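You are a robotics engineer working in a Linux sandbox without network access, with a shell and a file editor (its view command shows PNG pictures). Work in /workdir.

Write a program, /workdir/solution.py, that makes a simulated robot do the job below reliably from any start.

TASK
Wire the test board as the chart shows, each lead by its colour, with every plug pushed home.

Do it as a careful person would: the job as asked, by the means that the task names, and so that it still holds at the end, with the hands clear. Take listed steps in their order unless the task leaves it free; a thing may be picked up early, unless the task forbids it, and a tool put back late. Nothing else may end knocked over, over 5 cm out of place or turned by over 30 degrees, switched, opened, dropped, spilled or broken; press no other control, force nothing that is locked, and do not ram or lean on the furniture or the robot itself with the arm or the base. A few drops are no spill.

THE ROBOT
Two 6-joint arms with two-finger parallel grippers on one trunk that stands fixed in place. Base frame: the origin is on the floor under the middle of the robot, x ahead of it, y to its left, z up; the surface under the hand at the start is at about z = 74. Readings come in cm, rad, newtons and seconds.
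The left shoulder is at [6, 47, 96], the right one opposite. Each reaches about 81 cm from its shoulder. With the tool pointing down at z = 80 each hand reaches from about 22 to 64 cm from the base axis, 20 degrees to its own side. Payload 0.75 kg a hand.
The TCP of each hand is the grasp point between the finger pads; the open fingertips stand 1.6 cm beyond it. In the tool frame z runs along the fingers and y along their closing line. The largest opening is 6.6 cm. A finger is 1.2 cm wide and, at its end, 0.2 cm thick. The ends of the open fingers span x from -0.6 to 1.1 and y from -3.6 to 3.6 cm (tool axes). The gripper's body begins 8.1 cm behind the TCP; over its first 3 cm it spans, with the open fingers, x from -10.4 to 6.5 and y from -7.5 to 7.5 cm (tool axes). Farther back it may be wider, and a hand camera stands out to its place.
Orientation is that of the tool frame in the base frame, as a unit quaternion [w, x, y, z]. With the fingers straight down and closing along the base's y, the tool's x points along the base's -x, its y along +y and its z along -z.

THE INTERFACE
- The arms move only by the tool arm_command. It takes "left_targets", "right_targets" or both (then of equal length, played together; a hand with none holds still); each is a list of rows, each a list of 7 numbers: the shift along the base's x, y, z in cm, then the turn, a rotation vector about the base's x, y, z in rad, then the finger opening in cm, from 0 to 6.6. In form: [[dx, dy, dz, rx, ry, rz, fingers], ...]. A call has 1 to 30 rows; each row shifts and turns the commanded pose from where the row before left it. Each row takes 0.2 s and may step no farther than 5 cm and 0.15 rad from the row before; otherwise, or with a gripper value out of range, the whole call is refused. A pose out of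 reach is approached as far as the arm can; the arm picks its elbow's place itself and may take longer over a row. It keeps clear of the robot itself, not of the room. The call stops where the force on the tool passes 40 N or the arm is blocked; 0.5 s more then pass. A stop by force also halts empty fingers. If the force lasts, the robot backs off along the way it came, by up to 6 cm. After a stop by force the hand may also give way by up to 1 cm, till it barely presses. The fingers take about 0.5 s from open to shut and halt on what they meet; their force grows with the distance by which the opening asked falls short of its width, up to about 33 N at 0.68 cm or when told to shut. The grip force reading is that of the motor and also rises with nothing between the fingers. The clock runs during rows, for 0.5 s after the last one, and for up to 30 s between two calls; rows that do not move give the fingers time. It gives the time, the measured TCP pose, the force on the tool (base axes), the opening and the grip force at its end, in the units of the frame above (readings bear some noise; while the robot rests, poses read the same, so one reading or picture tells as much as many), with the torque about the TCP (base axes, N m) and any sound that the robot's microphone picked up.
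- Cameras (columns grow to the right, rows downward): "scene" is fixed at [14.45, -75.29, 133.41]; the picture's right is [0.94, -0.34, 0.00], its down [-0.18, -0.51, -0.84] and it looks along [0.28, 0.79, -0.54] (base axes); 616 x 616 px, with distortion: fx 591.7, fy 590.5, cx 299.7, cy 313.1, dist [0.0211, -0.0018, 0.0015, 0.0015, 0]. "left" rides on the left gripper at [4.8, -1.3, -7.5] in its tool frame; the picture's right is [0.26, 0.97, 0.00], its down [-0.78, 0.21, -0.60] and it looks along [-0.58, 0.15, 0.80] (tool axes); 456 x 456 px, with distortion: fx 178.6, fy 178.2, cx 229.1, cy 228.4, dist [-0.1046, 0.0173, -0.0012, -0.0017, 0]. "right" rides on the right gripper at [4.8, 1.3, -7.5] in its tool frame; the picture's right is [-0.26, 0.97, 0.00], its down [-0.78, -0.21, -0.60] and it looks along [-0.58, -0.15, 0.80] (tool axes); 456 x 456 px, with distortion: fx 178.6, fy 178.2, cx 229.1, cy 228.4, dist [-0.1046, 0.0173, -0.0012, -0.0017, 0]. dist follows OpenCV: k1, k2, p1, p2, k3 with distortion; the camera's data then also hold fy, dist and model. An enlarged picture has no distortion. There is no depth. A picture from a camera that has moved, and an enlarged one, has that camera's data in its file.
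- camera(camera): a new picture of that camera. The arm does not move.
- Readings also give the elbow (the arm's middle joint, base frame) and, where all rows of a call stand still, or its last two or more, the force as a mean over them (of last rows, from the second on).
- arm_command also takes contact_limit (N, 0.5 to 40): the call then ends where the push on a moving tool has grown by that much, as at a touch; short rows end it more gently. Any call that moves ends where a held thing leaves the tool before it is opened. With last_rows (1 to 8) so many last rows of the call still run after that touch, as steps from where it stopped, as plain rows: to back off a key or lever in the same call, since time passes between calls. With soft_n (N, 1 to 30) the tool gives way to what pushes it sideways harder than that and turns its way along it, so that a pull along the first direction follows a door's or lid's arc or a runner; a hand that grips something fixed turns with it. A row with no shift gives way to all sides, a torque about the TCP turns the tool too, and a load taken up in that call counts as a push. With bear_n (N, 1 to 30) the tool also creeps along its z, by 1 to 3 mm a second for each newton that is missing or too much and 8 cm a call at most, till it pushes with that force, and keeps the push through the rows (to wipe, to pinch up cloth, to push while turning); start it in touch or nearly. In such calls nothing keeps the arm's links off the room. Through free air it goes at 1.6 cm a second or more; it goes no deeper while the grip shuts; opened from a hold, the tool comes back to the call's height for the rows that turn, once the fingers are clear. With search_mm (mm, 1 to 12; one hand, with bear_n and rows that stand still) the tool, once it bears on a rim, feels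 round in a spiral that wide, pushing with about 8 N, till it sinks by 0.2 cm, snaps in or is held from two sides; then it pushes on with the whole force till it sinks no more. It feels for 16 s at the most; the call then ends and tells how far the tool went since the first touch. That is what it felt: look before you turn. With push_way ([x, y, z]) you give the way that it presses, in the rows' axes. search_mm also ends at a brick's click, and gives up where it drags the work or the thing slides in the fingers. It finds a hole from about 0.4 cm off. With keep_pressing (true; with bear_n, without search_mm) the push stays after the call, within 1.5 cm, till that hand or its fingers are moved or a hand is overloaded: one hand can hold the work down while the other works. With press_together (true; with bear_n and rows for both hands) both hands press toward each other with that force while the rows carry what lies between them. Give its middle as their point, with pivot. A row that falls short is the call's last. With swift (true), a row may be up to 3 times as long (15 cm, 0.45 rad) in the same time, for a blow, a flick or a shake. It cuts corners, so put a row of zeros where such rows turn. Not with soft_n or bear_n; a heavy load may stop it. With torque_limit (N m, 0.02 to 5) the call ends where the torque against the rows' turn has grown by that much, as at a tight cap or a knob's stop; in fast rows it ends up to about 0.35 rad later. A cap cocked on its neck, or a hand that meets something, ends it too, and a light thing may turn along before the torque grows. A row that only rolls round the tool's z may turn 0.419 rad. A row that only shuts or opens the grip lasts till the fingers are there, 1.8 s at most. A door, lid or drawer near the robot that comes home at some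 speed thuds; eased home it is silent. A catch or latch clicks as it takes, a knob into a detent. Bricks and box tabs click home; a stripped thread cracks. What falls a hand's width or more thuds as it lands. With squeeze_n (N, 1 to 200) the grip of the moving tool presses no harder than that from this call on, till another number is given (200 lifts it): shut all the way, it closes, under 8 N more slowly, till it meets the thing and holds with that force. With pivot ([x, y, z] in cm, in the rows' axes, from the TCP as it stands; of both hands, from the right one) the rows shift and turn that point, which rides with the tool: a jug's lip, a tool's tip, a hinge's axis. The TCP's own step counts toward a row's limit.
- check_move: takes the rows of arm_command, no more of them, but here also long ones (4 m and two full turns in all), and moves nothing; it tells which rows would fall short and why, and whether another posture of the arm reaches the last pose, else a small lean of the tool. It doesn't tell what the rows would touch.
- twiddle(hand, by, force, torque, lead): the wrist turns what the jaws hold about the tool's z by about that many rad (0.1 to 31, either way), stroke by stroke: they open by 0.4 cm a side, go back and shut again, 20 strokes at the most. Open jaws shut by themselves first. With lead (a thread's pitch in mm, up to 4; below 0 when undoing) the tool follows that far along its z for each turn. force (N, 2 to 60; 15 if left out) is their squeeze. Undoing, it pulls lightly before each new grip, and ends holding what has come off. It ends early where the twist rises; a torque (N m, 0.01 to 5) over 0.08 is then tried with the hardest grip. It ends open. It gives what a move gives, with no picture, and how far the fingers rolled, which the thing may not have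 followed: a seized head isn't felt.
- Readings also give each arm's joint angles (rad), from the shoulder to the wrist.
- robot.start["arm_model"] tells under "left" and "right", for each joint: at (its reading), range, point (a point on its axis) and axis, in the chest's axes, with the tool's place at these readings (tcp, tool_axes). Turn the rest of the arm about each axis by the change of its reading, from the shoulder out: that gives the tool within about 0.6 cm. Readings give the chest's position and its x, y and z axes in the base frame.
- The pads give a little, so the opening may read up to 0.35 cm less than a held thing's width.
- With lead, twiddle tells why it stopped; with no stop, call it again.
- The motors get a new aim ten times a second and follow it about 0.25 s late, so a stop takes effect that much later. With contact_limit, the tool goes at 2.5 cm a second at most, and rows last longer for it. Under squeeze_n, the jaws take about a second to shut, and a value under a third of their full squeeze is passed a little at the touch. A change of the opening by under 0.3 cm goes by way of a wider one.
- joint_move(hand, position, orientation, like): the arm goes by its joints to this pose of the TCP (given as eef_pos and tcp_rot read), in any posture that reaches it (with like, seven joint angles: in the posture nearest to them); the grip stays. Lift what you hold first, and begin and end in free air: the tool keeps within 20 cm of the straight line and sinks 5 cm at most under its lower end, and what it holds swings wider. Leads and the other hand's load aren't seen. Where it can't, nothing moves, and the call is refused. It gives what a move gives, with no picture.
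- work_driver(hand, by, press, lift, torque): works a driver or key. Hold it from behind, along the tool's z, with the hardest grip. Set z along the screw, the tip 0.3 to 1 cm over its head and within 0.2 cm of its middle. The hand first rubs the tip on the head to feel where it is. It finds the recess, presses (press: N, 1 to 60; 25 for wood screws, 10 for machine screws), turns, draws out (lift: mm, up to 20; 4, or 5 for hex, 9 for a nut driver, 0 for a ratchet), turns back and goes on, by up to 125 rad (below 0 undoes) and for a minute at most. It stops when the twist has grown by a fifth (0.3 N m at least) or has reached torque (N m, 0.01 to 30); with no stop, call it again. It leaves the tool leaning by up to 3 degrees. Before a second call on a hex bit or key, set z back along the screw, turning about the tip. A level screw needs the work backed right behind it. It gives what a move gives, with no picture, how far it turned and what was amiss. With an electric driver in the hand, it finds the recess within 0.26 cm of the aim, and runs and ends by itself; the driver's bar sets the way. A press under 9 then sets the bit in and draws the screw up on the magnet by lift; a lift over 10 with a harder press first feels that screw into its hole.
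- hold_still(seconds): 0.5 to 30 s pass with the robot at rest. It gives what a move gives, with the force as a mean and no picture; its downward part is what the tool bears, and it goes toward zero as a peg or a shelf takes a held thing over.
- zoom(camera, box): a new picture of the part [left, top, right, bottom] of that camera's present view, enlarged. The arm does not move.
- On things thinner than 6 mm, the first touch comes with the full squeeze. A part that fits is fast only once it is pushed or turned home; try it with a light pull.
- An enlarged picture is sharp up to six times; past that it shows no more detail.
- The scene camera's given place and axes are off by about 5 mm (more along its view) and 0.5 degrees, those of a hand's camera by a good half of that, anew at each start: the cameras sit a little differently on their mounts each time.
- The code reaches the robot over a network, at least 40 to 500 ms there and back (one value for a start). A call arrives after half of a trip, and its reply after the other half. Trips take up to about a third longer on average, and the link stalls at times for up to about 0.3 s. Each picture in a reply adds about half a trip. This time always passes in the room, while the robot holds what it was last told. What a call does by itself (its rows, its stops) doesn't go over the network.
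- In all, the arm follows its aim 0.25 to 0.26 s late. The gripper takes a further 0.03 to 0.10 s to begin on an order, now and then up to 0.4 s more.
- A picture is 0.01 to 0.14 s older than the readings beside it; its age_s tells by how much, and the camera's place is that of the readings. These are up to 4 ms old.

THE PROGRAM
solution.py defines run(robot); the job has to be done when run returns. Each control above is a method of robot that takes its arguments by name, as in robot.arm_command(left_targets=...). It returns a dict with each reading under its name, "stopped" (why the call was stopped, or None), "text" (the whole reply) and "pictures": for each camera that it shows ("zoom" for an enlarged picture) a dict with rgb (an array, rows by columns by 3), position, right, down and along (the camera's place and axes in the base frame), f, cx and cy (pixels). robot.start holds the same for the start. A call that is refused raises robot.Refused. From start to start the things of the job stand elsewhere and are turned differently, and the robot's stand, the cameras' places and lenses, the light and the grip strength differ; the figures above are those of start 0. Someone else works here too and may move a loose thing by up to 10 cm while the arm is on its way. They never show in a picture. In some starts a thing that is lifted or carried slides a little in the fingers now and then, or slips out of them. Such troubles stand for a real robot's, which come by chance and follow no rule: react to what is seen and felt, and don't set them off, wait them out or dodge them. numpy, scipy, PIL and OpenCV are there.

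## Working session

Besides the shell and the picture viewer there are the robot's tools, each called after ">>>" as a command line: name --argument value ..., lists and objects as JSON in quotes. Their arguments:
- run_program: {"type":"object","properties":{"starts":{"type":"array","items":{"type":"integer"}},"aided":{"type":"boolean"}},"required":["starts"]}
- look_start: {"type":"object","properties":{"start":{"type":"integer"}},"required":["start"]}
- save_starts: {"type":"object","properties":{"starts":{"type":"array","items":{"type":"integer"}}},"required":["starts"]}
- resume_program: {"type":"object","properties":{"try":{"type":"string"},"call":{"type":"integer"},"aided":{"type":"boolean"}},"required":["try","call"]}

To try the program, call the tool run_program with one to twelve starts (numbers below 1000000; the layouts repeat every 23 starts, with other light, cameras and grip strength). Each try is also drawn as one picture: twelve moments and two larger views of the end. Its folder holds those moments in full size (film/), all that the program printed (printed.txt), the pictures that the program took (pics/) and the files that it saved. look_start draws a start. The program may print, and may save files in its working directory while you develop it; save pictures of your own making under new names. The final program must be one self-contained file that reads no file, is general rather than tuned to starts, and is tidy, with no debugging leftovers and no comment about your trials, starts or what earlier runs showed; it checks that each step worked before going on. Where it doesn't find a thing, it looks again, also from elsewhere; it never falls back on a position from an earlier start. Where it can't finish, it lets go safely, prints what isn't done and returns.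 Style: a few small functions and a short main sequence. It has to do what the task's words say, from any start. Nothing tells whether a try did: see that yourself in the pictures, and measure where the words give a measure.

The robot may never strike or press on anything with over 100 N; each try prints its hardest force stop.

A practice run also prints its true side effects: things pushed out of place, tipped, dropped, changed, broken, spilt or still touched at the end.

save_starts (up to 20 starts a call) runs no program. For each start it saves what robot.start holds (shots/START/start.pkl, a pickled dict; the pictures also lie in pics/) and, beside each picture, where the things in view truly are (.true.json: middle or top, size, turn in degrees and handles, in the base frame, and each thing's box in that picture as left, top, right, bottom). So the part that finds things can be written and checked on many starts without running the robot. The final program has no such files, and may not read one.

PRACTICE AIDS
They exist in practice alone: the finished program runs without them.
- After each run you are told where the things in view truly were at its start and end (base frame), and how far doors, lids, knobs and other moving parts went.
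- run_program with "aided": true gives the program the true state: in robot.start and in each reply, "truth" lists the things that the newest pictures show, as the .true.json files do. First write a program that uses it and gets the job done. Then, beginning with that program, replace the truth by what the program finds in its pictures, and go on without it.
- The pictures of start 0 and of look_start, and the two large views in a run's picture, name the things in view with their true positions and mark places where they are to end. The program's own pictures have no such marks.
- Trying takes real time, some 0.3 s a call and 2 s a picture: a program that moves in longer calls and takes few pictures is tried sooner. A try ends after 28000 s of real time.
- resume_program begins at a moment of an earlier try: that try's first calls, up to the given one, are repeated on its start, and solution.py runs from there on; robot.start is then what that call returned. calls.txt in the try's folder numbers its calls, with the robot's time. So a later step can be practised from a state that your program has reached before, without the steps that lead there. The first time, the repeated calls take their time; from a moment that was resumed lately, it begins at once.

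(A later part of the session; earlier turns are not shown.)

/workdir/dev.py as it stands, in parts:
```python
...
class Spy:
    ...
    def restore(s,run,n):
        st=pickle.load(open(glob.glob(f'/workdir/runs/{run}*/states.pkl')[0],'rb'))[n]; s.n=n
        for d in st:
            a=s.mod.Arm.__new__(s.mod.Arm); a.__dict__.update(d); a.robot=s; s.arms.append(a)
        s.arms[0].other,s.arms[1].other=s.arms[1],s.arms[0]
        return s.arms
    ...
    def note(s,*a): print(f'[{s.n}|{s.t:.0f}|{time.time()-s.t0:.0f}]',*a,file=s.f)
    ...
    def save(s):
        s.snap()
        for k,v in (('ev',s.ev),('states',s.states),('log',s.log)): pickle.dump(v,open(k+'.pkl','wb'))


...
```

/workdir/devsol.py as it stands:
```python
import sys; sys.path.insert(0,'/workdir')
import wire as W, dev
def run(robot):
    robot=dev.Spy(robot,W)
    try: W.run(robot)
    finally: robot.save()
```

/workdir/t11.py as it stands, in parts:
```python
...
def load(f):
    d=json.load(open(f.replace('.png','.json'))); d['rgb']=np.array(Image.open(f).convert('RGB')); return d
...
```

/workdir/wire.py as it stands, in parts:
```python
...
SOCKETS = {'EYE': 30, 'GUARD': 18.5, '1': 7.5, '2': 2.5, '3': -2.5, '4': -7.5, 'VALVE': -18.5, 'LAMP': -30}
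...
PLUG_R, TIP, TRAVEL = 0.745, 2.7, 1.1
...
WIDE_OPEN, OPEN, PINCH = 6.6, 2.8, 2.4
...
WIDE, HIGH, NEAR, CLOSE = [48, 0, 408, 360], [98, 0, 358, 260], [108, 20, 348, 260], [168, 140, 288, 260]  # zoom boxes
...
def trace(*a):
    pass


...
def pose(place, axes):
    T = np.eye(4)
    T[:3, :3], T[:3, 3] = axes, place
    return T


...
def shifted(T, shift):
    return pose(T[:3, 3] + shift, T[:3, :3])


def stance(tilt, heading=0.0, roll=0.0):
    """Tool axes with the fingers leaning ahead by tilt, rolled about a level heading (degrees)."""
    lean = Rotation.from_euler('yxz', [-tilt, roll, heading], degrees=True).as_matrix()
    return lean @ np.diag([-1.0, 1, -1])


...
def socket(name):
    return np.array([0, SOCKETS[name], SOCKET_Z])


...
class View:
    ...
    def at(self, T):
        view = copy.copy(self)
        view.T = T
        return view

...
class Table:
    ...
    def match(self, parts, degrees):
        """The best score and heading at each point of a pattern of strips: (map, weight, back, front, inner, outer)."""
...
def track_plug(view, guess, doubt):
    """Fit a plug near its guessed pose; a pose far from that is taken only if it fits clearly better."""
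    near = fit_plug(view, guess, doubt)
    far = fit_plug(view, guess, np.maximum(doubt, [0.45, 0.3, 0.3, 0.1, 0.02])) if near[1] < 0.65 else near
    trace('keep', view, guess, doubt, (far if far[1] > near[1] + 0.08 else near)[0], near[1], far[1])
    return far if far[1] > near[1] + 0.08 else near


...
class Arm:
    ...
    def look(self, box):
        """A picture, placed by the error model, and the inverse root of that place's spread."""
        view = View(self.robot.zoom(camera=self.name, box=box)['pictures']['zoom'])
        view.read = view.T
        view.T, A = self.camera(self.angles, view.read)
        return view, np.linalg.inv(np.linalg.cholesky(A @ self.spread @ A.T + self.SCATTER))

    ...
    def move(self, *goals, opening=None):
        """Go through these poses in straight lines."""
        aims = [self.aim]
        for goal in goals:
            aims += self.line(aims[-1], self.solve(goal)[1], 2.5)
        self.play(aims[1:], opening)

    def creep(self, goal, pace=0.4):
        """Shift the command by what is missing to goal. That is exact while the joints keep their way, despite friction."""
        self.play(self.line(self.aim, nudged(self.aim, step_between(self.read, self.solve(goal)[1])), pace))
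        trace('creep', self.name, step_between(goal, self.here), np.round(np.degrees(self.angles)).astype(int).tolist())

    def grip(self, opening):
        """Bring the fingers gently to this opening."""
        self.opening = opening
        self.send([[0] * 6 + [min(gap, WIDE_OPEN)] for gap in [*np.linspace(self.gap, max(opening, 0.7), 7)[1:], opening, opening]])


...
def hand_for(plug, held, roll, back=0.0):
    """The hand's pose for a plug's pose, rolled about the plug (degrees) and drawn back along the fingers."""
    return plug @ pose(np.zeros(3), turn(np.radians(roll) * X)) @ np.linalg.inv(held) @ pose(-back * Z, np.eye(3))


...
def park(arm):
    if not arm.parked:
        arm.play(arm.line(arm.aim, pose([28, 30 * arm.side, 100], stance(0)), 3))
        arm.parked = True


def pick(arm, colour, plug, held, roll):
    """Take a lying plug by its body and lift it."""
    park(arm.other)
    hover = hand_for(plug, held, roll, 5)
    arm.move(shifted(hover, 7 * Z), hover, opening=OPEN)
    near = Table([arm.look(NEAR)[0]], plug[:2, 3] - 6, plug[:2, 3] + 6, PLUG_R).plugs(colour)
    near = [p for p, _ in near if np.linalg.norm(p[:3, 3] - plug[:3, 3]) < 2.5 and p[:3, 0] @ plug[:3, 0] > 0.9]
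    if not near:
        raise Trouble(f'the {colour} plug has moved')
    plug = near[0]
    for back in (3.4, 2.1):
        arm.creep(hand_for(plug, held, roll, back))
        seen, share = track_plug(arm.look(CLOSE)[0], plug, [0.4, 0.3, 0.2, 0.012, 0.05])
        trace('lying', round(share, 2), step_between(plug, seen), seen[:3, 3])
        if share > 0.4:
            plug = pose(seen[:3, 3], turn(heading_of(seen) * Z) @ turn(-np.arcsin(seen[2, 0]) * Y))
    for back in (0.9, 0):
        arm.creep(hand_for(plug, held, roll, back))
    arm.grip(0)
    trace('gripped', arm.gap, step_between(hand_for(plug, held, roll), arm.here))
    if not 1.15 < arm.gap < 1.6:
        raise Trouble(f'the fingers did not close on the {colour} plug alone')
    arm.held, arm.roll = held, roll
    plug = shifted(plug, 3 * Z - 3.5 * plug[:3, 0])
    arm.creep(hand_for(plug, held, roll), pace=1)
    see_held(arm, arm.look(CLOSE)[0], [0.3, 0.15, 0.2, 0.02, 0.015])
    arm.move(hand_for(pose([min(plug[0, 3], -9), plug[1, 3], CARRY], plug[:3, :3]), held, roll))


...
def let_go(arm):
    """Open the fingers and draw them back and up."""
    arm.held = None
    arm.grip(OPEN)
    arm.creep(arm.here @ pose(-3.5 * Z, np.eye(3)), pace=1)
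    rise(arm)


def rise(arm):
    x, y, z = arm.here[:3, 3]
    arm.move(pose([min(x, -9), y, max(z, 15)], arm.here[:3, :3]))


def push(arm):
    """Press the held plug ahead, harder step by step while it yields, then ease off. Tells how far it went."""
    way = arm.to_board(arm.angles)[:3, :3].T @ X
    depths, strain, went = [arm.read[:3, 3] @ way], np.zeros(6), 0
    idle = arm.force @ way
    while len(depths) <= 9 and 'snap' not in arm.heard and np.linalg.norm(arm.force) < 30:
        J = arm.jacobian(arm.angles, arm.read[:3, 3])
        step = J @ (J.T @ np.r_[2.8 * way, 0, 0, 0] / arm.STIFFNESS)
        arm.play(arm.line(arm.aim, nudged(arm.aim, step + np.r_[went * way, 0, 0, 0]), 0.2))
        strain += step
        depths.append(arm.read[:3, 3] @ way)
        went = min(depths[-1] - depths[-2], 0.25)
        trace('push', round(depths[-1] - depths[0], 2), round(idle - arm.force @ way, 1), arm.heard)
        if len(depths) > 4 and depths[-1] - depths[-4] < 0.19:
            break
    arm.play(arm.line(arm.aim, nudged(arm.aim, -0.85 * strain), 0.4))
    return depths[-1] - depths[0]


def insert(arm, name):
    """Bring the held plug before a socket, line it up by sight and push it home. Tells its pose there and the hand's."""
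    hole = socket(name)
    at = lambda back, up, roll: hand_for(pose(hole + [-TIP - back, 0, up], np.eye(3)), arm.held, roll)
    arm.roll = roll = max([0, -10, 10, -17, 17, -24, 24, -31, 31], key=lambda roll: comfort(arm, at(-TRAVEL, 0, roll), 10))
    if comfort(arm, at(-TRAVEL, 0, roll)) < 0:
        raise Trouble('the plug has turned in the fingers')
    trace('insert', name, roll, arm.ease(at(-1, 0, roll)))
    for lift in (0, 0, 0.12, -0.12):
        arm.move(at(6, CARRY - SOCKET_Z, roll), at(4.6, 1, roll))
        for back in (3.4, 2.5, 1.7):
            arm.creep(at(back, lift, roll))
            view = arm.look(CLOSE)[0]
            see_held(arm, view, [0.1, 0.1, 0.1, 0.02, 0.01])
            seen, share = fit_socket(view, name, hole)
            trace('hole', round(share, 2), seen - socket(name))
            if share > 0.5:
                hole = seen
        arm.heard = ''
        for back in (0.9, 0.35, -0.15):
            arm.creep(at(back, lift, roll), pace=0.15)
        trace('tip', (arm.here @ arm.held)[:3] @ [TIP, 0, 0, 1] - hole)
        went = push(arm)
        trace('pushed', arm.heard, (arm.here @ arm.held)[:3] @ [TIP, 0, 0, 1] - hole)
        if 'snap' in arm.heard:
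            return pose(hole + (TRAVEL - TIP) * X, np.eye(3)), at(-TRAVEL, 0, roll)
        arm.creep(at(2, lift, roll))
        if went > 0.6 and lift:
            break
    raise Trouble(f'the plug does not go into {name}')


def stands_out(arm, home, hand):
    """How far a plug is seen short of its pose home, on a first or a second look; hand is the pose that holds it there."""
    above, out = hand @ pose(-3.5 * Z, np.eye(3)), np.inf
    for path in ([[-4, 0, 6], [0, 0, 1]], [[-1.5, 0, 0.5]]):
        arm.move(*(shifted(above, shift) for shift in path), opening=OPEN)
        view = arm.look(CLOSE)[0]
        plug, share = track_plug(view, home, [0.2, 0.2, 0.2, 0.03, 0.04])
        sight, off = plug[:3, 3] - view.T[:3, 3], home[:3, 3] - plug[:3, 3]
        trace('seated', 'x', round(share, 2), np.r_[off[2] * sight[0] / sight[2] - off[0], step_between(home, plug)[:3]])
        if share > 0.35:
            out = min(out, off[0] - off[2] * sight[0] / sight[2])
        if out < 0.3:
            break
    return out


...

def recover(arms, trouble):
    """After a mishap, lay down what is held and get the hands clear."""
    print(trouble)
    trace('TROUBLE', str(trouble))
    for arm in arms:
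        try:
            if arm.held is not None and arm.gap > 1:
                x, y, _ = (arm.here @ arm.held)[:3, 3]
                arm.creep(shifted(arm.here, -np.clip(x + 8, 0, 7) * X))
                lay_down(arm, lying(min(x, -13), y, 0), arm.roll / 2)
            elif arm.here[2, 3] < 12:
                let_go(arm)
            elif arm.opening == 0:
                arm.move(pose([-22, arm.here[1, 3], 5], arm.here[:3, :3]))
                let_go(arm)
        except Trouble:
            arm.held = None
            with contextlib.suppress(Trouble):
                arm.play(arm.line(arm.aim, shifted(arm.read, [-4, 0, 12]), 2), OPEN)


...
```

```bash
cd /workdir && cat > t29.py <<'E'
from ov import *
from wire import *
import re
np.set_printoptions(precision=2,suppress=True,linewidth=180)
R=[]
for d in sorted(glob.glob('runs/028*')+glob.glob('runs/025*')+glob.glob('runs/023*')):
    try: ev=pickle.load(open(d+'/ev.pkl','rb')); log=pickle.load(open(d+'/log.pkl','rb'))
    except Exception: continue
    T=open(d+'/notes.txt').read().split('\n'); holes={}; keep={n:a for k,n,a in ev if k=='keep'}; L={l[0]:l for l in log}
    for l in T:
        m=re.match(r'\[(\d+)\|\d+\|\d+\] (\S*) ?(.*)',l)
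        if not m: continue
        n,k,r=int(m[1]),m[2],m[3]
        if k=='insert': name=r.split()[0]; h=np.zeros(3)
        if k=='hole' and float(r.split()[0])>.5: h=np.array(r.split('[')[1].strip(']').split(),float)
        if k=='pushed' and 'snap' in r: holes[name]=h
        if k=='seated' and n in keep:
            view,guess,doubt,plug,s1,s2=keep[n]; name=min(SOCKETS,key=lambda s:abs(SOCKETS[s]-guess[1,3]))
            if name not in holes or max(s1,s2)<.35: continue
            tr=[x for x in L[n][3].get('truth') or [] if 'plug' in x['name'] and abs(x['centre'][1]+3-SOCKETS[name])<1 and x['centre'][2]>77]
            if not tr: continue
            row=[51.88-tr[0]['centre'][0]]
            for hole in (socket(name),socket(name)+holes[name]):
                for s in (0,1.0,1.6):
                    p=plug[:3]@[s,0,0,1]; sight=p-view.T[:3,3]; off=hole+(s-1.6)*X-p
                    row.append(off[0]-off[2]*sight[0]/sight[2])
            R.append((d[5:],n,name,round(max(s1,s2),2),np.array(row)))
A=np.array([r[-1] for r in R]); ok=A[:,0]<0.15; E=A[ok,1:]-A[ok,:1]
print(len(A),ok.sum(),'\nmean',E.mean(0),'\nsd',E.std(0),'\nmax',E.max(0),'\nmin',E.min(0))
for r in R:
    if r[-1][0]>=.15 or r[-1][6]>.22: print(r)
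E
python t29.py
```

```text
293 292 
mean [0.13 0.13 0.13 0.18 0.19 0.19] 
sd [0.14 0.13 0.13 0.07 0.07 0.07] 
max [0.44 0.41 0.41 0.41 0.37 0.36] 
min [-0.28 -0.28 -0.31 -0.03 -0.02 -0.01]
('023_start1', 470, 'GUARD', np.float64(0.86), array([0.08, 0.09, 0.08, 0.08, 0.21, 0.22, 0.22]))
('023_start11', 522, 'VALVE', np.float64(0.73), array([0.08, 0.09, 0.12, 0.14, 0.19, 0.24, 0.27]))
('023_start11', 529, 'GUARD', np.float64(0.79), array([-0.02, -0.  ,  0.01,  0.02,  0.17,  0.2 ,  0.23]))
('023_start11', 538, '2', np.float64(0.79), array([0.08, 0.32, 0.31, 0.31, 0.3 , 0.29, 0.29]))
('023_start16', 479, '1', np.float64(0.77), array([-0.02,  0.15,  0.13,  0.11,  0.24,  0.23,  0.22]))
('023_start16', 482, 'EYE', np.float64(0.81), array([-0.02,  0.01, -0.01, -0.01,  0.22,  0.23,  0.24]))
('023_start16', 485, '2', np.float64(0.68), array([0.08, 0.35, 0.32, 0.31, 0.32, 0.3 , 0.29]))
('023_start19', 509, '4', np.float64(0.76), array([ 0.08,  0.04,  0.01, -0.  ,  0.3 ,  0.29,  0.29]))
('023_start21', 618, 'GUARD', np.float64(0.8), array([-0.02,  0.17,  0.16,  0.16,  0.3 ,  0.31,  0.31]))
('023_start21', 627, '2', np.float64(0.7), array([0.08, 0.4 , 0.36, 0.33, 0.35, 0.32, 0.3 ]))
('023_start5', 505, 'VALVE', np.float64(0.74), array([0.08, 0.28, 0.39, 0.47, 0.15, 0.27, 0.35]))
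('025_start12', 624, 'VALVE', np.float64(0.81), array([-0.02,  0.03,  0.03,  0.03,  0.2 ,  0.22,  0.24]))
('025_start12', 634, '1', np.float64(0.75), array([0.08, 0.06, 0.05, 0.05, 0.21, 0.22, 0.23]))
('025_start12', 640, '2', np.float64(0.76), array([0.08, 0.21, 0.19, 0.18, 0.29, 0.28, 0.27]))
('025_start15', 683, 'VALVE', np.float64(0.77), array([-0.02,  0.04,  0.05,  0.06,  0.18,  0.22,  0.24]))
('025_start15', 696, 'EYE', np.float64(0.78), array([-0.02,  0.32,  0.34,  0.36,  0.23,  0.26,  0.28]))
('025_start18', 856, 'GUARD', np.float64(0.73), array([-0.02,  0.13,  0.12,  0.11,  0.22,  0.22,  0.23]))
('025_start18', 859, '1', np.float64(0.74), array([0.08, 0.04, 0.04, 0.03, 0.35, 0.36, 0.36]))
('025_start18', 862, 'EYE', np.float64(0.78), array([0.08, 0.15, 0.13, 0.12, 0.34, 0.34, 0.34]))
('025_start18', 865, '2', np.float64(0.63), array([0.08, 0.09, 0.09, 0.09, 0.28, 0.29, 0.29]))
('025_start18', 872, '3', np.float64(0.82), array([-0.02,  0.17,  0.12,  0.1 ,  0.35,  0.32,  0.31]))
('025_start2', 654, '2', np.float64(0.66), array([0.08, 0.39, 0.39, 0.39, 0.24, 0.25, 0.25]))
('025_start2', 658, 'LAMP', np.float64(0.83), array([-0.02, -0.1 , -0.1 , -0.09,  0.19,  0.22,  0.25]))
('025_start20', 891, 'VALVE', np.float64(0.88), array([0.08, 0.07, 0.1 , 0.13, 0.15, 0.2 , 0.24]))
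('025_start20', 898, 'GUARD', np.float64(0.86), array([-0.02,  0.22,  0.21,  0.21,  0.22,  0.22,  0.22]))
('025_start20', 904, 'EYE', np.float64(0.84), array([0.08, 0.21, 0.19, 0.17, 0.33, 0.32, 0.32]))
('025_start20', 1023, 'VALVE', np.float64(0.84), array([0.08, 0.13, 0.16, 0.18, 0.21, 0.26, 0.29]))
('025_start20', 1030, 'GUARD', np.float64(0.87), array([-0.02,  0.27,  0.24,  0.23,  0.27,  0.26,  0.25]))
('025_start20', 1036, 'EYE', np.float64(0.79), array([0.08, 0.19, 0.16, 0.14, 0.32, 0.3 , 0.29]))
('025_start20', 1043, 'LAMP', np.float64(0.86), array([-0.02,  0.11,  0.11,  0.12,  0.23,  0.25,  0.26]))
('025_start20', 1104, 'VALVE', np.float64(0.87), array([0.08, 0.1 , 0.13, 0.15, 0.18, 0.22, 0.25]))
('025_start20', 1111, 'GUARD', np.float64(0.8), array([-0.02,  0.26,  0.23,  0.21,  0.26,  0.25,  0.23]))
('025_start20', 1117, 'EYE', np.float64(0.76), array([0.08, 0.2 , 0.17, 0.15, 0.33, 0.32, 0.31]))
('025_start20', 1124, 'LAMP', np.float64(0.88), array([-0.02,  0.11,  0.11,  0.12,  0.22,  0.25,  0.26]))
('025_start22', 623, 'VALVE', np.float64(0.71), array([-0.02,  0.17,  0.24,  0.3 ,  0.17,  0.26,  0.32]))
('025_start22', 646, '3', np.float64(0.78), array([-0.02,  0.28,  0.26,  0.25,  0.3 ,  0.27,  0.26]))
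('025_start22', 732, '3', np.float64(0.79), array([-0.02,  0.28,  0.26,  0.25,  0.29,  0.27,  0.26]))
('025_start3', 622, 'VALVE', np.float64(0.72), array([-0.02,  0.28,  0.32,  0.35,  0.15,  0.2 ,  0.24]))
('025_start3', 629, 'GUARD', np.float64(0.79), array([-0.02, -0.12, -0.09, -0.07,  0.14,  0.19,  0.23]))
('025_start3', 635, 'EYE', np.float64(0.79), array([-0.02, -0.3 , -0.3 , -0.3 ,  0.17,  0.2 ,  0.22]))
('025_start9', 598, 'GUARD', np.float64(0.72), array([0.08, 0.16, 0.16, 0.17, 0.24, 0.26, 0.26]))
('025_start9', 601, '1', np.float64(0.77), array([0.08, 0.22, 0.21, 0.21, 0.26, 0.26, 0.25]))
('025_start9', 607, '2', np.float64(0.66), array([0.08, 0.27, 0.23, 0.2 , 0.3 , 0.27, 0.24]))
('025_start9', 611, 'LAMP', np.float64(0.81), array([0.08, 0.2 , 0.21, 0.23, 0.22, 0.26, 0.28]))
('025_start9', 614, '3', np.float64(0.76), array([-0.02,  0.32,  0.3 ,  0.28,  0.29,  0.27,  0.25]))
('028_start23', 471, '4', np.float64(0.71), array([0.08, 0.18, 0.18, 0.17, 0.27, 0.28, 0.28]))
('028_start23', 488, 'LAMP', np.float64(0.84), array([0.08, 0.12, 0.14, 0.15, 0.21, 0.24, 0.27]))
('028_start24', 607, 'VALVE', np.float64(0.73), array([-0.02,  0.13,  0.13,  0.13,  0.28,  0.29,  0.3 ]))
('028_start24', 620, 'EYE', np.float64(0.71), array([0.08, 0.11, 0.08, 0.06, 0.4 , 0.39, 0.38]))
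('028_start27', 558, '4', np.float64(0.69), array([0.08, 0.19, 0.19, 0.18, 0.28, 0.29, 0.29]))
('028_start27', 571, '2', np.float64(0.73), array([0.08, 0.32, 0.33, 0.34, 0.21, 0.23, 0.25]))
('028_start29', 667, '4', np.float64(0.72), array([-0.02,  0.1 ,  0.07,  0.05,  0.25,  0.24,  0.23]))
('028_start29', 669, '4', np.float64(0.78), array([-0.02,  0.06,  0.02, -0.  ,  0.26,  0.25,  0.23]))
('028_start29', 679, 'EYE', np.float64(0.84), array([-0.02,  0.2 ,  0.2 ,  0.21,  0.22,  0.23,  0.24]))
('028_start29', 682, '2', np.float64(0.66), array([0.08, 0.38, 0.35, 0.33, 0.3 , 0.28, 0.26]))
('028_start29', 686, 'LAMP', np.float64(0.76), array([ 0.08, -0.1 , -0.09, -0.09,  0.16,  0.2 ,  0.22]))
('028_start29', 778, '2', np.float64(0.64), array([0.08, 0.37, 0.36, 0.34, 0.3 , 0.29, 0.28]))
('028_start29', 782, 'LAMP', np.float64(0.86), array([ 0.08, -0.12, -0.12, -0.11,  0.17,  0.21,  0.23]))
('028_start34', 541, 'GUARD', np.float64(0.85), array([-0.02,  0.07,  0.09,  0.1 ,  0.25,  0.28,  0.31]))
('028_start34', 544, '1', np.float64(0.78), array([-0.02,  0.18,  0.18,  0.18,  0.23,  0.24,  0.24]))
('028_start34', 547, 'EYE', np.float64(0.76), array([ 0.08, -0.09, -0.08, -0.06,  0.25,  0.29,  0.32]))
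('028_start34', 549, 'EYE', np.float64(0.64), array([ 0.08, -0.14, -0.1 , -0.07,  0.26,  0.33,  0.38]))
('028_start34', 552, '2', np.float64(0.69), array([0.08, 0.32, 0.29, 0.27, 0.34, 0.3 , 0.28]))
('028_start34', 625, '4', np.float64(0.72), array([-0.02,  0.22,  0.21,  0.21,  0.24,  0.23,  0.22]))
('028_start34', 629, 'GUARD', np.float64(0.83), array([-0.02,  0.05,  0.06,  0.06,  0.23,  0.26,  0.28]))
('028_start34', 635, 'EYE', np.float64(0.76), array([ 0.08, -0.09, -0.08, -0.06,  0.26,  0.3 ,  0.33]))
('028_start34', 637, 'EYE', np.float64(0.66), array([ 0.08, -0.12, -0.1 , -0.09,  0.29,  0.34,  0.37]))
('028_start34', 640, '2', np.float64(0.7), array([0.08, 0.31, 0.28, 0.26, 0.32, 0.29, 0.27]))
('028_start34', 717, 'GUARD', np.float64(0.82), array([-0.02,  0.06,  0.06,  0.06,  0.24,  0.27,  0.28]))
('028_start34', 723, 'EYE', np.float64(0.79), array([ 0.08, -0.08, -0.07, -0.06,  0.27,  0.31,  0.33]))
('028_start34', 725, 'EYE', np.float64(0.68), array([ 0.08, -0.14, -0.18, -0.21,  0.28,  0.26,  0.25]))
('028_start34', 728, '2', np.float64(0.69), array([0.08, 0.36, 0.33, 0.31, 0.37, 0.35, 0.33]))
('028_start37', 595, 'GUARD', np.float64(0.84), array([-0.02,  0.17,  0.2 ,  0.22,  0.18,  0.21,  0.24]))
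('028_start37', 601, 'EYE', np.float64(0.88), array([-0.02,  0.14,  0.17,  0.18,  0.22,  0.25,  0.27]))
('028_start37', 608, 'LAMP', np.float64(0.75), array([-0.02,  0.05,  0.05,  0.05,  0.23,  0.25,  0.26]))
('028_start39', 713, '4', np.float64(0.83), array([-0.02,  0.16,  0.16,  0.16,  0.24,  0.25,  0.25]))
('028_start39', 726, '2', np.float64(0.8), array([0.08, 0.39, 0.38, 0.38, 0.34, 0.34, 0.34]))
('028_start39', 863, '4', np.float64(0.84), array([-0.02,  0.13,  0.13,  0.13,  0.22,  0.22,  0.22]))
('028_start39', 876, '2', np.float64(0.62), array([0.08, 0.37, 0.36, 0.36, 0.31, 0.31, 0.31]))
('028_start39', 1013, '4', np.float64(0.82), array([-0.02,  0.14,  0.14,  0.14,  0.23,  0.23,  0.23]))
('028_start39', 1026, '2', np.float64(0.57), array([0.08, 0.42, 0.4 , 0.39, 0.36, 0.35, 0.34]))
('028_start40', 639, '2', np.float64(0.73), array([0.08, 0.33, 0.32, 0.31, 0.26, 0.26, 0.26]))
('028_start40', 766, '2', np.float64(0.69), array([0.08, 0.34, 0.34, 0.34, 0.27, 0.28, 0.29]))
('028_start41', 545, 'GUARD', np.float64(0.84), array([-0.02,  0.14,  0.17,  0.19,  0.16,  0.2 ,  0.23]))
('028_start41', 561, '3', np.float64(0.68), array([-0.02,  0.29,  0.27,  0.27,  0.25,  0.24,  0.24]))
('028_start43', 567, 'VALVE', np.float64(0.57), array([0.38, 0.31, 0.33, 0.33, 0.43, 0.46, 0.48]))
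('028_start43', 570, '4', np.float64(0.7), array([0.08, 0.36, 0.35, 0.33, 0.47, 0.45, 0.44]))
('028_start44', 509, 'GUARD', np.float64(0.78), array([0.08, 0.15, 0.13, 0.12, 0.24, 0.24, 0.24]))
('028_start44', 512, '1', np.float64(0.78), array([0.08, 0.08, 0.07, 0.06, 0.29, 0.29, 0.29]))
('028_start44', 515, 'EYE', np.float64(0.84), array([-0.02,  0.21,  0.21,  0.2 ,  0.26,  0.27,  0.27]))
('028_start44', 518, '2', np.float64(0.75), array([0.08, 0.28, 0.24, 0.2 , 0.45, 0.41, 0.38]))
('028_start44', 522, 'LAMP', np.float64(0.87), array([-0.02,  0.04,  0.06,  0.08,  0.15,  0.19,  0.22]))
('028_start44', 589, 'GUARD', np.float64(0.72), array([0.08, 0.19, 0.18, 0.17, 0.29, 0.29, 0.29]))
('028_start44', 592, '1', np.float64(0.77), array([0.08, 0.11, 0.1 , 0.09, 0.32, 0.32, 0.32]))
('028_start44', 598, '2', np.float64(0.78), array([0.08, 0.26, 0.21, 0.18, 0.42, 0.38, 0.36]))
('028_start44', 605, '3', np.float64(0.74), array([-0.02,  0.3 ,  0.28,  0.26,  0.26,  0.24,  0.22]))
('028_start44', 669, 'GUARD', np.float64(0.7), array([0.08, 0.12, 0.16, 0.18, 0.22, 0.27, 0.31]))
('028_start44', 672, '1', np.float64(0.72), array([0.08, 0.09, 0.09, 0.09, 0.3 , 0.31, 0.32]))
('028_start44', 675, 'EYE', np.float64(0.75), array([-0.02,  0.19,  0.18,  0.17,  0.25,  0.24,  0.24]))
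('028_start44', 678, '2', np.float64(0.76), array([0.08, 0.31, 0.28, 0.25, 0.47, 0.45, 0.43]))
('028_start44', 685, '3', np.float64(0.78), array([-0.02,  0.3 ,  0.29,  0.28,  0.26,  0.25,  0.24]))
('028_start45', 589, 'LAMP', np.float64(0.78), array([-0.02,  0.14,  0.15,  0.17,  0.19,  0.22,  0.25]))
('028_start45', 592, '3', np.float64(0.76), array([-0.02,  0.32,  0.28,  0.25,  0.39,  0.35,  0.33]))
('028_start45', 726, 'LAMP', np.float64(0.71), array([-0.02,  0.13,  0.14,  0.16,  0.18,  0.21,  0.23]))
('028_start45', 729, '3', np.float64(0.75), array([-0.02,  0.3 ,  0.26,  0.23,  0.37,  0.33,  0.3 ]))
('028_start45', 863, 'LAMP', np.float64(0.7), array([-0.02,  0.14,  0.16,  0.17,  0.19,  0.22,  0.24]))
('028_start45', 866, '3', np.float64(0.77), array([-0.02,  0.3 ,  0.26,  0.24,  0.37,  0.34,  0.32]))
```

```bash
cd /workdir && python - <<'E'
s=open('wire.py').read()
def rep(a,b):
    global s
    assert s.count(a)==1,(s.count(a),a)
    s=s.replace(a,b)
rep("push it home. Tells its pose there and the hand's.","push it home. Tells the hole's place and the hand's pose.")
rep("return pose(hole + (TRAVEL - TIP) * X, np.eye(3)), at(-TRAVEL, 0, roll)","return hole, at(-TRAVEL, 0, roll)")
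rep('''def push(arm):
    """Press the held plug ahead, harder step by step while it yields, then ease off. Tells how far it went."""''',
'''def push(arm, least):
    """Press the held plug ahead, harder step by step: least steps, then while it yields. Tells how far it went."""''')
rep("if len(depths) > 4 and depths[-1]","if len(depths) > least and depths[-1]")
rep("went = push(arm)","went = push(arm, 4)")
a=s.index("def stands_out("); b=s.index("def recover(")
s=s[:a]+'''def stands_out(arm, hole, hand):
    """How far a plug is seen to stand out of its hole, on a first or a second look; hand is the pose that held it there."""
    above, out = hand @ pose(-3.5 * Z, np.eye(3)), np.inf
    for path in ([[-4, 0, 6], [0, 0, 1]], [[-1.5, 0, 0.5]]):
        arm.move(*(shifted(above, shift) for shift in path), opening=OPEN)
        view = arm.look(CLOSE)[0]
        plug, share = track_plug(view, pose(hole + (TRAVEL - TIP) * X, np.eye(3)), [0.2, 0.2, 0.2, 0.03, 0.04])
        neck = plug[:3] @ [TIP - TRAVEL, 0, 0, 1]
        sight, off = neck - view.T[:3, 3], hole - neck
        trace('seated', 'x', round(share, 2), np.r_[off[0] - off[2] * sight[0] / sight[2], off])
        if share > 0.35:
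            out = min(out, off[0] - off[2] * sight[0] / sight[2])
        if out < 0.4:
            break
    return out


def seated(arm, hole, hand):
    """Whether a plug is home. One that may stand out a little is taken again and pushed."""
    park(arm.other)
    out = stands_out(arm, hole, hand)
    if 0.4 <= out < 1.3:
        for back in (3.4, 2.1, 0.9, 0):
            arm.creep(shifted(hand, -out * X) @ pose(-back * Z, np.eye(3)))
        arm.grip(0)
        push(arm, 8)
        let_go(arm)
        out = stands_out(arm, hole, hand)
    rise(arm)
    return out < 0.6


'''+s[b:]
rep('''        arm.heard = ''
        for back in (0.9, 0.35''','''        for back in (0.9, 0.35''')
rep('''    arm.held = None
    arm.grip(OPEN)''','''    arm.held, arm.heard = None, \'\'
    arm.grip(OPEN)''')
rep('''        for back in (0.9, 0.35''','''        arm.heard = \'\'
        for back in (0.9, 0.35''')
rep('''    arm.held, arm.heard = None, \'\'
    arm.grip(OPEN)''','''    arm.held = None
    arm.grip(OPEN)''')
rep('''        arm.grip(0)
        push(arm, 8)''','''        arm.grip(0)
        arm.heard = \'\'
        push(arm, 8)''')
open('wire.py','w').write(s)
E
cat > solution.py <<'E'
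import sys; sys.path.insert(0,'/workdir')
import wire as W, dev, numpy as np
def run(robot):
    robot=dev.Spy(robot,W); arms=tuple(robot.restore('028_start43',592))
    try:
        for a in arms: a.parked=True
        for name,arm,roll,off in [('VALVE',1,0,(-.08,.01,.19)),('4',1,0,(.06,.01,.04))]:
            hole=W.socket(name)+off
            home=W.pose(hole+(W.TRAVEL-W.TIP)*W.X,np.eye(3)); hand=W.hand_for(home,W.pose(W.GRIP,W.stance(30).T),roll); a=arms[arm]
            robot.note(name,W.seated(a,hole,hand), [(t['centre']) for t in robot.truth if 'orange plug' in t['name']])
        for a in arms: W.park(a)
    finally: robot.save()
E
grep -E "hole|insert" runs/028_start45/notes.txt | cut -c1-70 | grep -A3 "insert 2 "; tail -1 runs/028_start45/calls.txt
```

```text
[385|732|1278] insert 2 -10 14.24308406762653
[388|737|1299] hole 0.67 [-0.02  0.06  0.04]
[390|739|1308] hole 0.67 [-0.    0.06  0.03]
[392|742|1316] hole 0.62 [-0.05  0.05  0.03]
868 1649.9 s arm_command
```

>>> resume_program --try "028_start43" --call 592 --aided true

```text
start 43: the program ran to its end; ended at 1142 s after 29 calls; force stops 0; side effects: none; picture: runs/030_start43/film.png
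truly, at the start (base frame, cm): green lead middle [33.2, -6.9, 74.3]; green plug middle [46.4, -7.6, 74.7], turned -112.0 degrees; green plug middle [43.1, -15.5, 74.7], turned -112.0 degrees; purple lead middle [31.2, 14.2, 74.4]; purple plug middle [42.3, 21.8, 74.7], turned -73.0 degrees; purple plug middle [43.7, 14.9, 74.7], turned -67.0 degrees; white lead middle [30.5, -19.9, 74.3]; white plug middle [43.4, -22.6, 74.7], turned -121.0 degrees; white plug middle [39.0, -30.0, 74.7], turned -121.0 degrees; orange lead middle [33.4, 4.9, 74.5]; orange plug middle [45.6, 9.0, 74.7], turned -93.0 degrees; orange plug middle [46.2, 0.5, 74.7], turned -88.0 degrees
truly, at the end (base frame, cm): green lead middle [39.7, 10.3, 76.2]; green plug middle [51.9, 4.5, 78.5], turned -90.0 degrees; purple lead middle [41.4, 13.4, 76.9]; purple plug middle [51.9, 27.0, 78.5], turned -90.0 degrees; purple plug middle [51.8, -0.4, 78.5], turned -94.0 degrees; white lead middle [41.7, -19.3, 76.2]; white plug middle [51.9, -5.5, 78.5], turned -90.0 degrees; white plug middle [51.9, -33.0, 78.5], turned -90.0 degrees; orange lead middle [42.6, -10.6, 77.7]; orange plug middle [51.9, -21.5, 78.5], turned 90.0 degrees; orange plug middle [51.8, -10.5, 78.4], turned 91.0 degrees
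```

```bash
cd /workdir && grep -v creep runs/030_start43/notes.txt | cut -c1-200
```

```text
[594|1094|7] seated x 0.53 [ 0.43  0.11 -0.04  0.26]
[596|1098|12] seated x 0.68 [ 0.66  0.77 -0.05 -0.07]
[602|1110|22] push 0.01 2.2 
[603|1111|23] push 0.05 2.3 
[604|1112|25] push 0.11 2.0 
[605|1114|26] push 0.25 7.6 
[606|1115|28] push 0.35 9.8 
[607|1116|29] push 0.39 16.0 
[608|1117|31] push 0.44 13.2 
[609|1119|35] push 0.58 13.2 
[610|1120|38] push 0.6 22.1 
[616|1130|52] seated x 0.59 [ 0.12  0.08 -0.01  0.03]
[617|1134|55] VALVE True [[51.9, -21.5, 78.5], [51.8, -10.5, 78.4]]
[619|1137|59] seated x 0.8 [0.37 0.13 0.03 0.19]
[620|1139|61] 4 True [[51.9, -21.5, 78.5], [51.8, -10.5, 78.4]]
```

```bash
cd /workdir && cp wire.py wire_v8.py && cp devsol.py solution.py
```

```text
(no output)
```

>>> run_program --starts '[46,47,49,50,52,57,62,66]' --aided true

```text
start 46: the program ran to its end; ended at 933 s after 497 calls; force stops 0; side effects: none; picture: runs/031_start46/film.png
truly, at the start (base frame, cm): green lead middle [31.2, -15.7, 74.3]; green plug middle [42.9, -9.6, 74.7], turned -82.0 degrees; green plug middle [44.2, -18.1, 74.7], turned -82.0 degrees; purple lead middle [34.6, 27.3, 74.3]; purple plug middle [47.5, 24.7, 74.7], turned -120.0 degrees; purple plug middle [43.2, 17.3, 74.7], turned -120.0 degrees; white lead middle [28.6, -29.4, 74.3]; white plug middle [41.6, -26.7, 74.7], turned -97.0 degrees; white plug middle [40.5, -35.2, 74.7], turned -97.0 degrees; orange lead middle [27.2, -3.4, 74.3]; orange plug middle [38.0, 4.1, 74.7], turned -74.0 degrees; orange plug middle [40.4, -4.1, 74.7], turned -74.0 degrees; wiring chart middle [73.0, -11.4, 90.3], turned -91.0 degrees
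truly, at the end (base frame, cm): green lead middle [39.7, 9.7, 76.2]; green plug middle [51.9, 15.5, 78.5], turned -90.0 degrees; green plug middle [51.9, 4.5, 78.5], turned -91.0 degrees; purple lead middle [41.4, 13.5, 76.9]; purple plug middle [51.9, 27.0, 78.5], turned -90.0 degrees; purple plug middle [51.8, -0.3, 78.5], turned -94.0 degrees; white lead middle [41.3, -19.4, 77.0]; white plug middle [51.8, -5.6, 78.4], turned -87.0 degrees; white plug middle [51.9, -33.0, 78.5], turned -90.0 degrees; orange lead middle [39.8, -15.4, 76.6]; orange plug middle [51.9, -21.5, 78.5], turned 90.0 degrees; orange plug middle [51.9, -10.5, 78.6], turned 90.0 degrees
All plugs are home.

start 47: the program ran to its end; ended at 948 s after 491 calls; force stops 0; side effects: none; picture: runs/031_start47/film.png
truly, at the start (base frame, cm): green lead middle [33.6, -11.5, 74.4]; green plug middle [46.4, -12.3, 74.7], turned -106.0 degrees; green plug middle [45.1, -16.2, 74.7], turned -98.0 degrees; purple lead middle [26.4, 21.9, 74.3]; purple plug middle [39.1, 25.5, 74.7], turned -93.0 degrees; purple plug middle [38.6, 16.9, 74.7], turned -93.0 degrees; white lead middle [36.6, -27.1, 74.3]; white plug middle [49.7, -27.9, 74.7], turned -113.0 degrees; white plug middle [46.4, -35.9, 74.7], turned -113.0 degrees; orange lead middle [28.4, -3.7, 74.4]; orange plug middle [39.6, 4.5, 74.7], turned -69.0 degrees; orange plug middle [40.3, -2.6, 74.7], turned -62.0 degrees
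truly, at the end (base frame, cm): green lead middle [39.6, 10.1, 76.2]; green plug middle [51.8, 15.5, 78.5], turned -90.0 degrees; green plug middle [51.8, 4.6, 78.6], turned -92.0 degrees; purple lead middle [41.3, 13.3, 77.2]; purple plug middle [51.7, -0.3, 78.6], turned 86.0 degrees; purple plug middle [51.8, 27.0, 78.5], turned 90.0 degrees; white lead middle [41.5, -19.3, 76.7]; white plug middle [51.9, -5.5, 78.5], turned -90.0 degrees; white plug middle [51.9, -33.0, 78.5], turned -90.0 degrees; orange lead middle [39.8, -15.6, 76.1]; orange plug middle [51.9, -10.5, 78.5], turned -90.0 degrees; orange plug middle [51.9, -21.6, 78.5], turned -89.0 degrees
the fingers did not close on the green plug alone
All plugs are home.

start 49: the program ran to its end; ended at 809 s after 505 calls; force stops 0; side effects: none; picture: runs/031_start49/film.png
truly, at the start (base frame, cm): green lead middle [29.5, -14.2, 74.3]; green plug middle [37.5, -3.6, 74.7], turned -56.0 degrees; green plug middle [42.3, -10.8, 74.7], turned -56.0 degrees; purple lead middle [30.6, 26.0, 74.3]; purple plug middle [43.0, 30.6, 74.7], turned -89.0 degrees; purple plug middle [43.2, 22.0, 74.7], turned -89.0 degrees; white lead middle [33.3, -30.6, 74.3]; white plug middle [45.5, -25.5, 74.7], turned -86.0 degrees; white plug middle [46.1, -34.1, 74.7], turned -86.0 degrees; orange lead middle [31.3, 4.9, 74.3]; orange plug middle [42.7, 11.5, 74.7], turned -79.0 degrees; orange plug middle [44.3, 3.0, 74.7], turned -79.0 degrees; wiring chart middle [71.3, -9.2, 90.3], turned -88.0 degrees
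truly, at the end (base frame, cm): green lead middle [39.7, 10.3, 76.6]; green plug middle [51.8, 4.5, 78.5], turned 90.0 degrees; green plug middle [51.9, 15.5, 78.5], turned 90.0 degrees; purple lead middle [41.3, 13.4, 77.3]; purple plug middle [51.9, 27.0, 78.6], turned -90.0 degrees; purple plug middle [51.8, -0.3, 78.5], turned -94.0 degrees; white lead middle [41.4, -19.4, 76.7]; white plug middle [51.8, -5.6, 78.4], turned -88.0 degrees; white plug middle [51.9, -33.0, 78.5], turned -90.0 degrees; orange lead middle [39.8, -16.2, 76.2]; orange plug middle [51.9, -10.5, 78.5], turned -90.0 degrees; orange plug middle [51.9, -21.5, 78.5], turned -89.0 degrees
the orange lead has moved
All plugs are home.

start 50: the program ran to its end; ended at 801 s after 489 calls; force stops 0; side effects: none; picture: runs/031_start50/film.png
truly, at the start (base frame, cm): green lead middle [35.0, 3.8, 74.4]; green plug middle [48.8, 5.3, 74.7], turned -104.0 degrees; green plug middle [45.4, -3.4, 74.7], turned -100.0 degrees; purple lead middle [32.1, 25.6, 74.3]; purple plug middle [45.1, 23.5, 74.7], turned -118.0 degrees; purple plug middle [41.0, 15.9, 74.7], turned -118.0 degrees; white lead middle [31.8, -26.3, 74.3]; white plug middle [43.5, -20.2, 74.7], turned -81.0 degrees; white plug middle [44.8, -28.7, 74.7], turned -81.0 degrees; orange lead middle [29.5, 5.3, 74.3]; orange plug middle [42.1, 9.6, 74.7], turned -91.0 degrees; orange plug middle [41.7, 2.2, 74.7], turned -84.0 degrees
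truly, at the end (base frame, cm): green lead middle [39.7, 10.2, 76.3]; green plug middle [51.9, 15.5, 78.5], turned -90.0 degrees; green plug middle [51.9, 4.5, 78.5], turned -90.0 degrees; purple lead middle [41.4, 13.4, 77.0]; purple plug middle [51.9, 27.0, 78.5], turned -90.0 degrees; purple plug middle [51.8, -0.4, 78.5], turned -94.0 degrees; white lead middle [41.5, -19.3, 77.0]; white plug middle [51.9, -5.6, 78.5], turned -88.0 degrees; white plug middle [51.9, -33.0, 78.5], turned -90.0 degrees; orange lead middle [39.7, -16.1, 76.2]; orange plug middle [51.8, -10.5, 78.5], turned -91.0 degrees; orange plug middle [51.9, -21.5, 78.5], turned -90.0 degrees
All plugs are home.

start 52: the program ran to its end; ended at 1078 s after 685 calls; force stops 0; side effects: none; picture: runs/031_start52/film.png
truly, at the start (base frame, cm): green lead middle [31.7, -8.4, 74.3]; green plug middle [44.3, -4.3, 74.7], turned -91.0 degrees; green plug middle [44.1, -12.9, 74.7], turned -91.0 degrees; purple lead middle [34.3, 30.1, 74.3]; purple plug middle [47.5, 29.6, 74.7], turned -111.0 degrees; purple plug middle [44.4, 21.6, 74.7], turned -111.0 degrees; white lead middle [27.2, -22.4, 74.3]; white plug middle [40.4, -22.0, 74.7], turned -107.0 degrees; white plug middle [37.9, -30.2, 74.7], turned -107.0 degrees; orange lead middle [36.4, 9.3, 74.3]; orange plug middle [48.7, 14.2, 74.7], turned -87.0 degrees; orange plug middle [49.1, 5.7, 74.7], turned -87.0 degrees
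truly, at the end (base frame, cm): green lead middle [39.7, 10.5, 76.3]; green plug middle [51.8, 15.5, 78.5], turned -91.0 degrees; green plug middle [51.9, 4.5, 78.5], turned -91.0 degrees; purple lead middle [41.3, 13.5, 77.0]; purple plug middle [51.9, 27.0, 78.5], turned -90.0 degrees; purple plug middle [51.8, -0.3, 78.5], turned -94.0 degrees; white lead middle [41.5, -19.1, 76.9]; white plug middle [51.9, -5.5, 78.5], turned -90.0 degrees; white plug middle [51.9, -33.0, 78.5], turned -90.0 degrees; orange lead middle [39.7, -15.9, 76.3]; orange plug middle [51.9, -10.6, 78.5], turned -89.0 degrees; orange plug middle [51.8, -21.5, 78.5], turned -90.0 degrees
the green lead has moved
the plug does not go into GUARD
All plugs are home.

start 57: the program ran to its end; ended at 921 s after 557 calls; force stops 0; side effects: none; picture: runs/031_start57/film.png
truly, at the start (base frame, cm): green lead middle [28.0, -13.9, 74.3]; green plug middle [36.6, -3.9, 74.7], turned -59.0 degrees; green plug middle [41.0, -11.3, 74.7], turned -59.0 degrees; purple lead middle [29.0, 16.9, 74.3]; purple plug middle [42.0, 14.9, 74.7], turned -118.0 degrees; purple plug middle [38.0, 7.3, 74.7], turned -118.0 degrees; white lead middle [27.9, -36.0, 74.3]; white plug middle [36.8, -26.2, 74.7], turned -61.0 degrees; white plug middle [40.9, -33.8, 74.7], turned -61.0 degrees; orange lead middle [34.8, 3.9, 74.3]; orange plug middle [47.9, 5.3, 74.7], turned -104.0 degrees; orange plug middle [45.9, -3.1, 74.7], turned -104.0 degrees
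truly, at the end (base frame, cm): green lead middle [39.7, 10.1, 76.3]; green plug middle [51.9, 15.5, 78.5], turned -90.0 degrees; green plug middle [51.9, 4.5, 78.5], turned -90.0 degrees; purple lead middle [41.3, 13.5, 77.0]; purple plug middle [51.9, 27.0, 78.5], turned -90.0 degrees; purple plug middle [51.8, -0.3, 78.5], turned -94.0 degrees; white lead middle [41.5, -19.2, 77.3]; white plug middle [51.9, -33.0, 78.5], turned 90.0 degrees; white plug middle [51.9, -5.5, 78.6], turned 90.0 degrees; orange lead middle [39.8, -15.8, 76.4]; orange plug middle [51.9, -10.5, 78.5], turned -90.0 degrees; orange plug middle [51.9, -21.5, 78.6], turned -91.0 degrees
All plugs are home.

start 62: the program ran to its end; ended at 1578 s after 799 calls; force stops 0; side effects: none; picture: runs/031_start62/film.png
truly, at the start (base frame, cm): green lead middle [33.5, -11.3, 74.4]; green plug middle [45.5, -5.1, 74.7], turned -80.0 degrees; green plug middle [46.0, -12.8, 74.7], turned -75.0 degrees; purple lead middle [27.8, 10.9, 74.5]; purple plug middle [35.7, 21.4, 74.7], turned -55.0 degrees; purple plug middle [40.5, 14.4, 74.8], turned -57.0 degrees; white lead middle [33.3, -18.4, 74.4]; white plug middle [46.7, -18.1, 74.7], turned -104.0 degrees; white plug middle [43.7, -26.1, 74.7], turned -110.0 degrees; orange lead middle [35.4, 14.1, 74.3]; orange plug middle [48.6, 14.4, 74.7], turned -108.0 degrees; orange plug middle [46.0, 6.2, 74.7], turned -108.0 degrees; wiring chart middle [74.1, -6.4, 90.3], turned -91.0 degrees
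truly, at the end (base frame, cm): green lead middle [39.7, 9.4, 76.8]; green plug middle [51.8, 4.6, 78.5], turned 86.0 degrees; purple lead middle [41.3, 13.4, 77.5]; purple plug middle [51.9, 27.0, 78.5], turned -90.0 degrees; purple plug middle [51.8, -0.4, 78.5], turned -93.0 degrees; white lead middle [41.5, -19.3, 76.9]; white plug middle [51.9, -5.5, 78.5], turned -90.0 degrees; white plug middle [51.9, -33.0, 78.5], turned -90.0 degrees; orange lead middle [39.7, -15.8, 76.3]; orange plug middle [51.8, -10.5, 78.5], turned -90.0 degrees; orange plug middle [51.9, -21.5, 78.5], turned -90.0 degrees
the fingers did not close on the white cable alone
the orange lead has moved
the plug does not go into GUARD
no loose green plug is in sight
no loose green plug is in sight
All plugs are home.

start 66: the program ran to its end; ended at 971 s after 524 calls; force stops 0; side effects: none; picture: runs/031_start66/film.png
truly, at the start (base frame, cm): green lead middle [33.2, -6.9, 74.3]; green plug middle [46.4, -7.5, 74.7], turned -112.0 degrees; green plug middle [43.1, -15.5, 74.7], turned -112.0 degrees; purple lead middle [31.2, 14.2, 74.4]; purple plug middle [42.3, 21.8, 74.7], turned -73.0 degrees; purple plug middle [43.7, 14.9, 74.7], turned -67.0 degrees; white lead middle [30.5, -19.9, 74.3]; white plug middle [43.4, -22.6, 74.7], turned -121.0 degrees; white plug middle [39.0, -30.0, 74.7], turned -121.0 degrees; orange lead middle [33.4, 4.9, 74.5]; orange plug middle [45.6, 9.0, 74.7], turned -93.0 degrees; orange plug middle [46.2, 0.5, 74.7], turned -88.0 degrees; wiring chart middle [75.8, 1.7, 90.3], turned -97.0 degrees
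truly, at the end (base frame, cm): green lead middle [39.7, 10.0, 76.4]; green plug middle [51.9, 15.5, 78.6], turned -90.0 degrees; green plug middle [51.9, 4.5, 78.5], turned -90.0 degrees; purple lead middle [41.3, 13.5, 77.1]; purple plug middle [51.9, 27.0, 78.6], turned -90.0 degrees; purple plug middle [51.8, -0.3, 78.5], turned -94.0 degrees; white lead middle [41.5, -19.1, 76.8]; white plug middle [51.9, -5.5, 78.5], turned -91.0 degrees; white plug middle [51.8, -33.0, 78.5], turned -90.0 degrees; orange lead middle [39.8, -15.6, 76.0]; orange plug middle [51.9, -10.5, 78.5], turned -90.0 degrees; orange plug middle [51.9, -21.5, 78.4], turned -90.0 degrees
All plugs are home.
```

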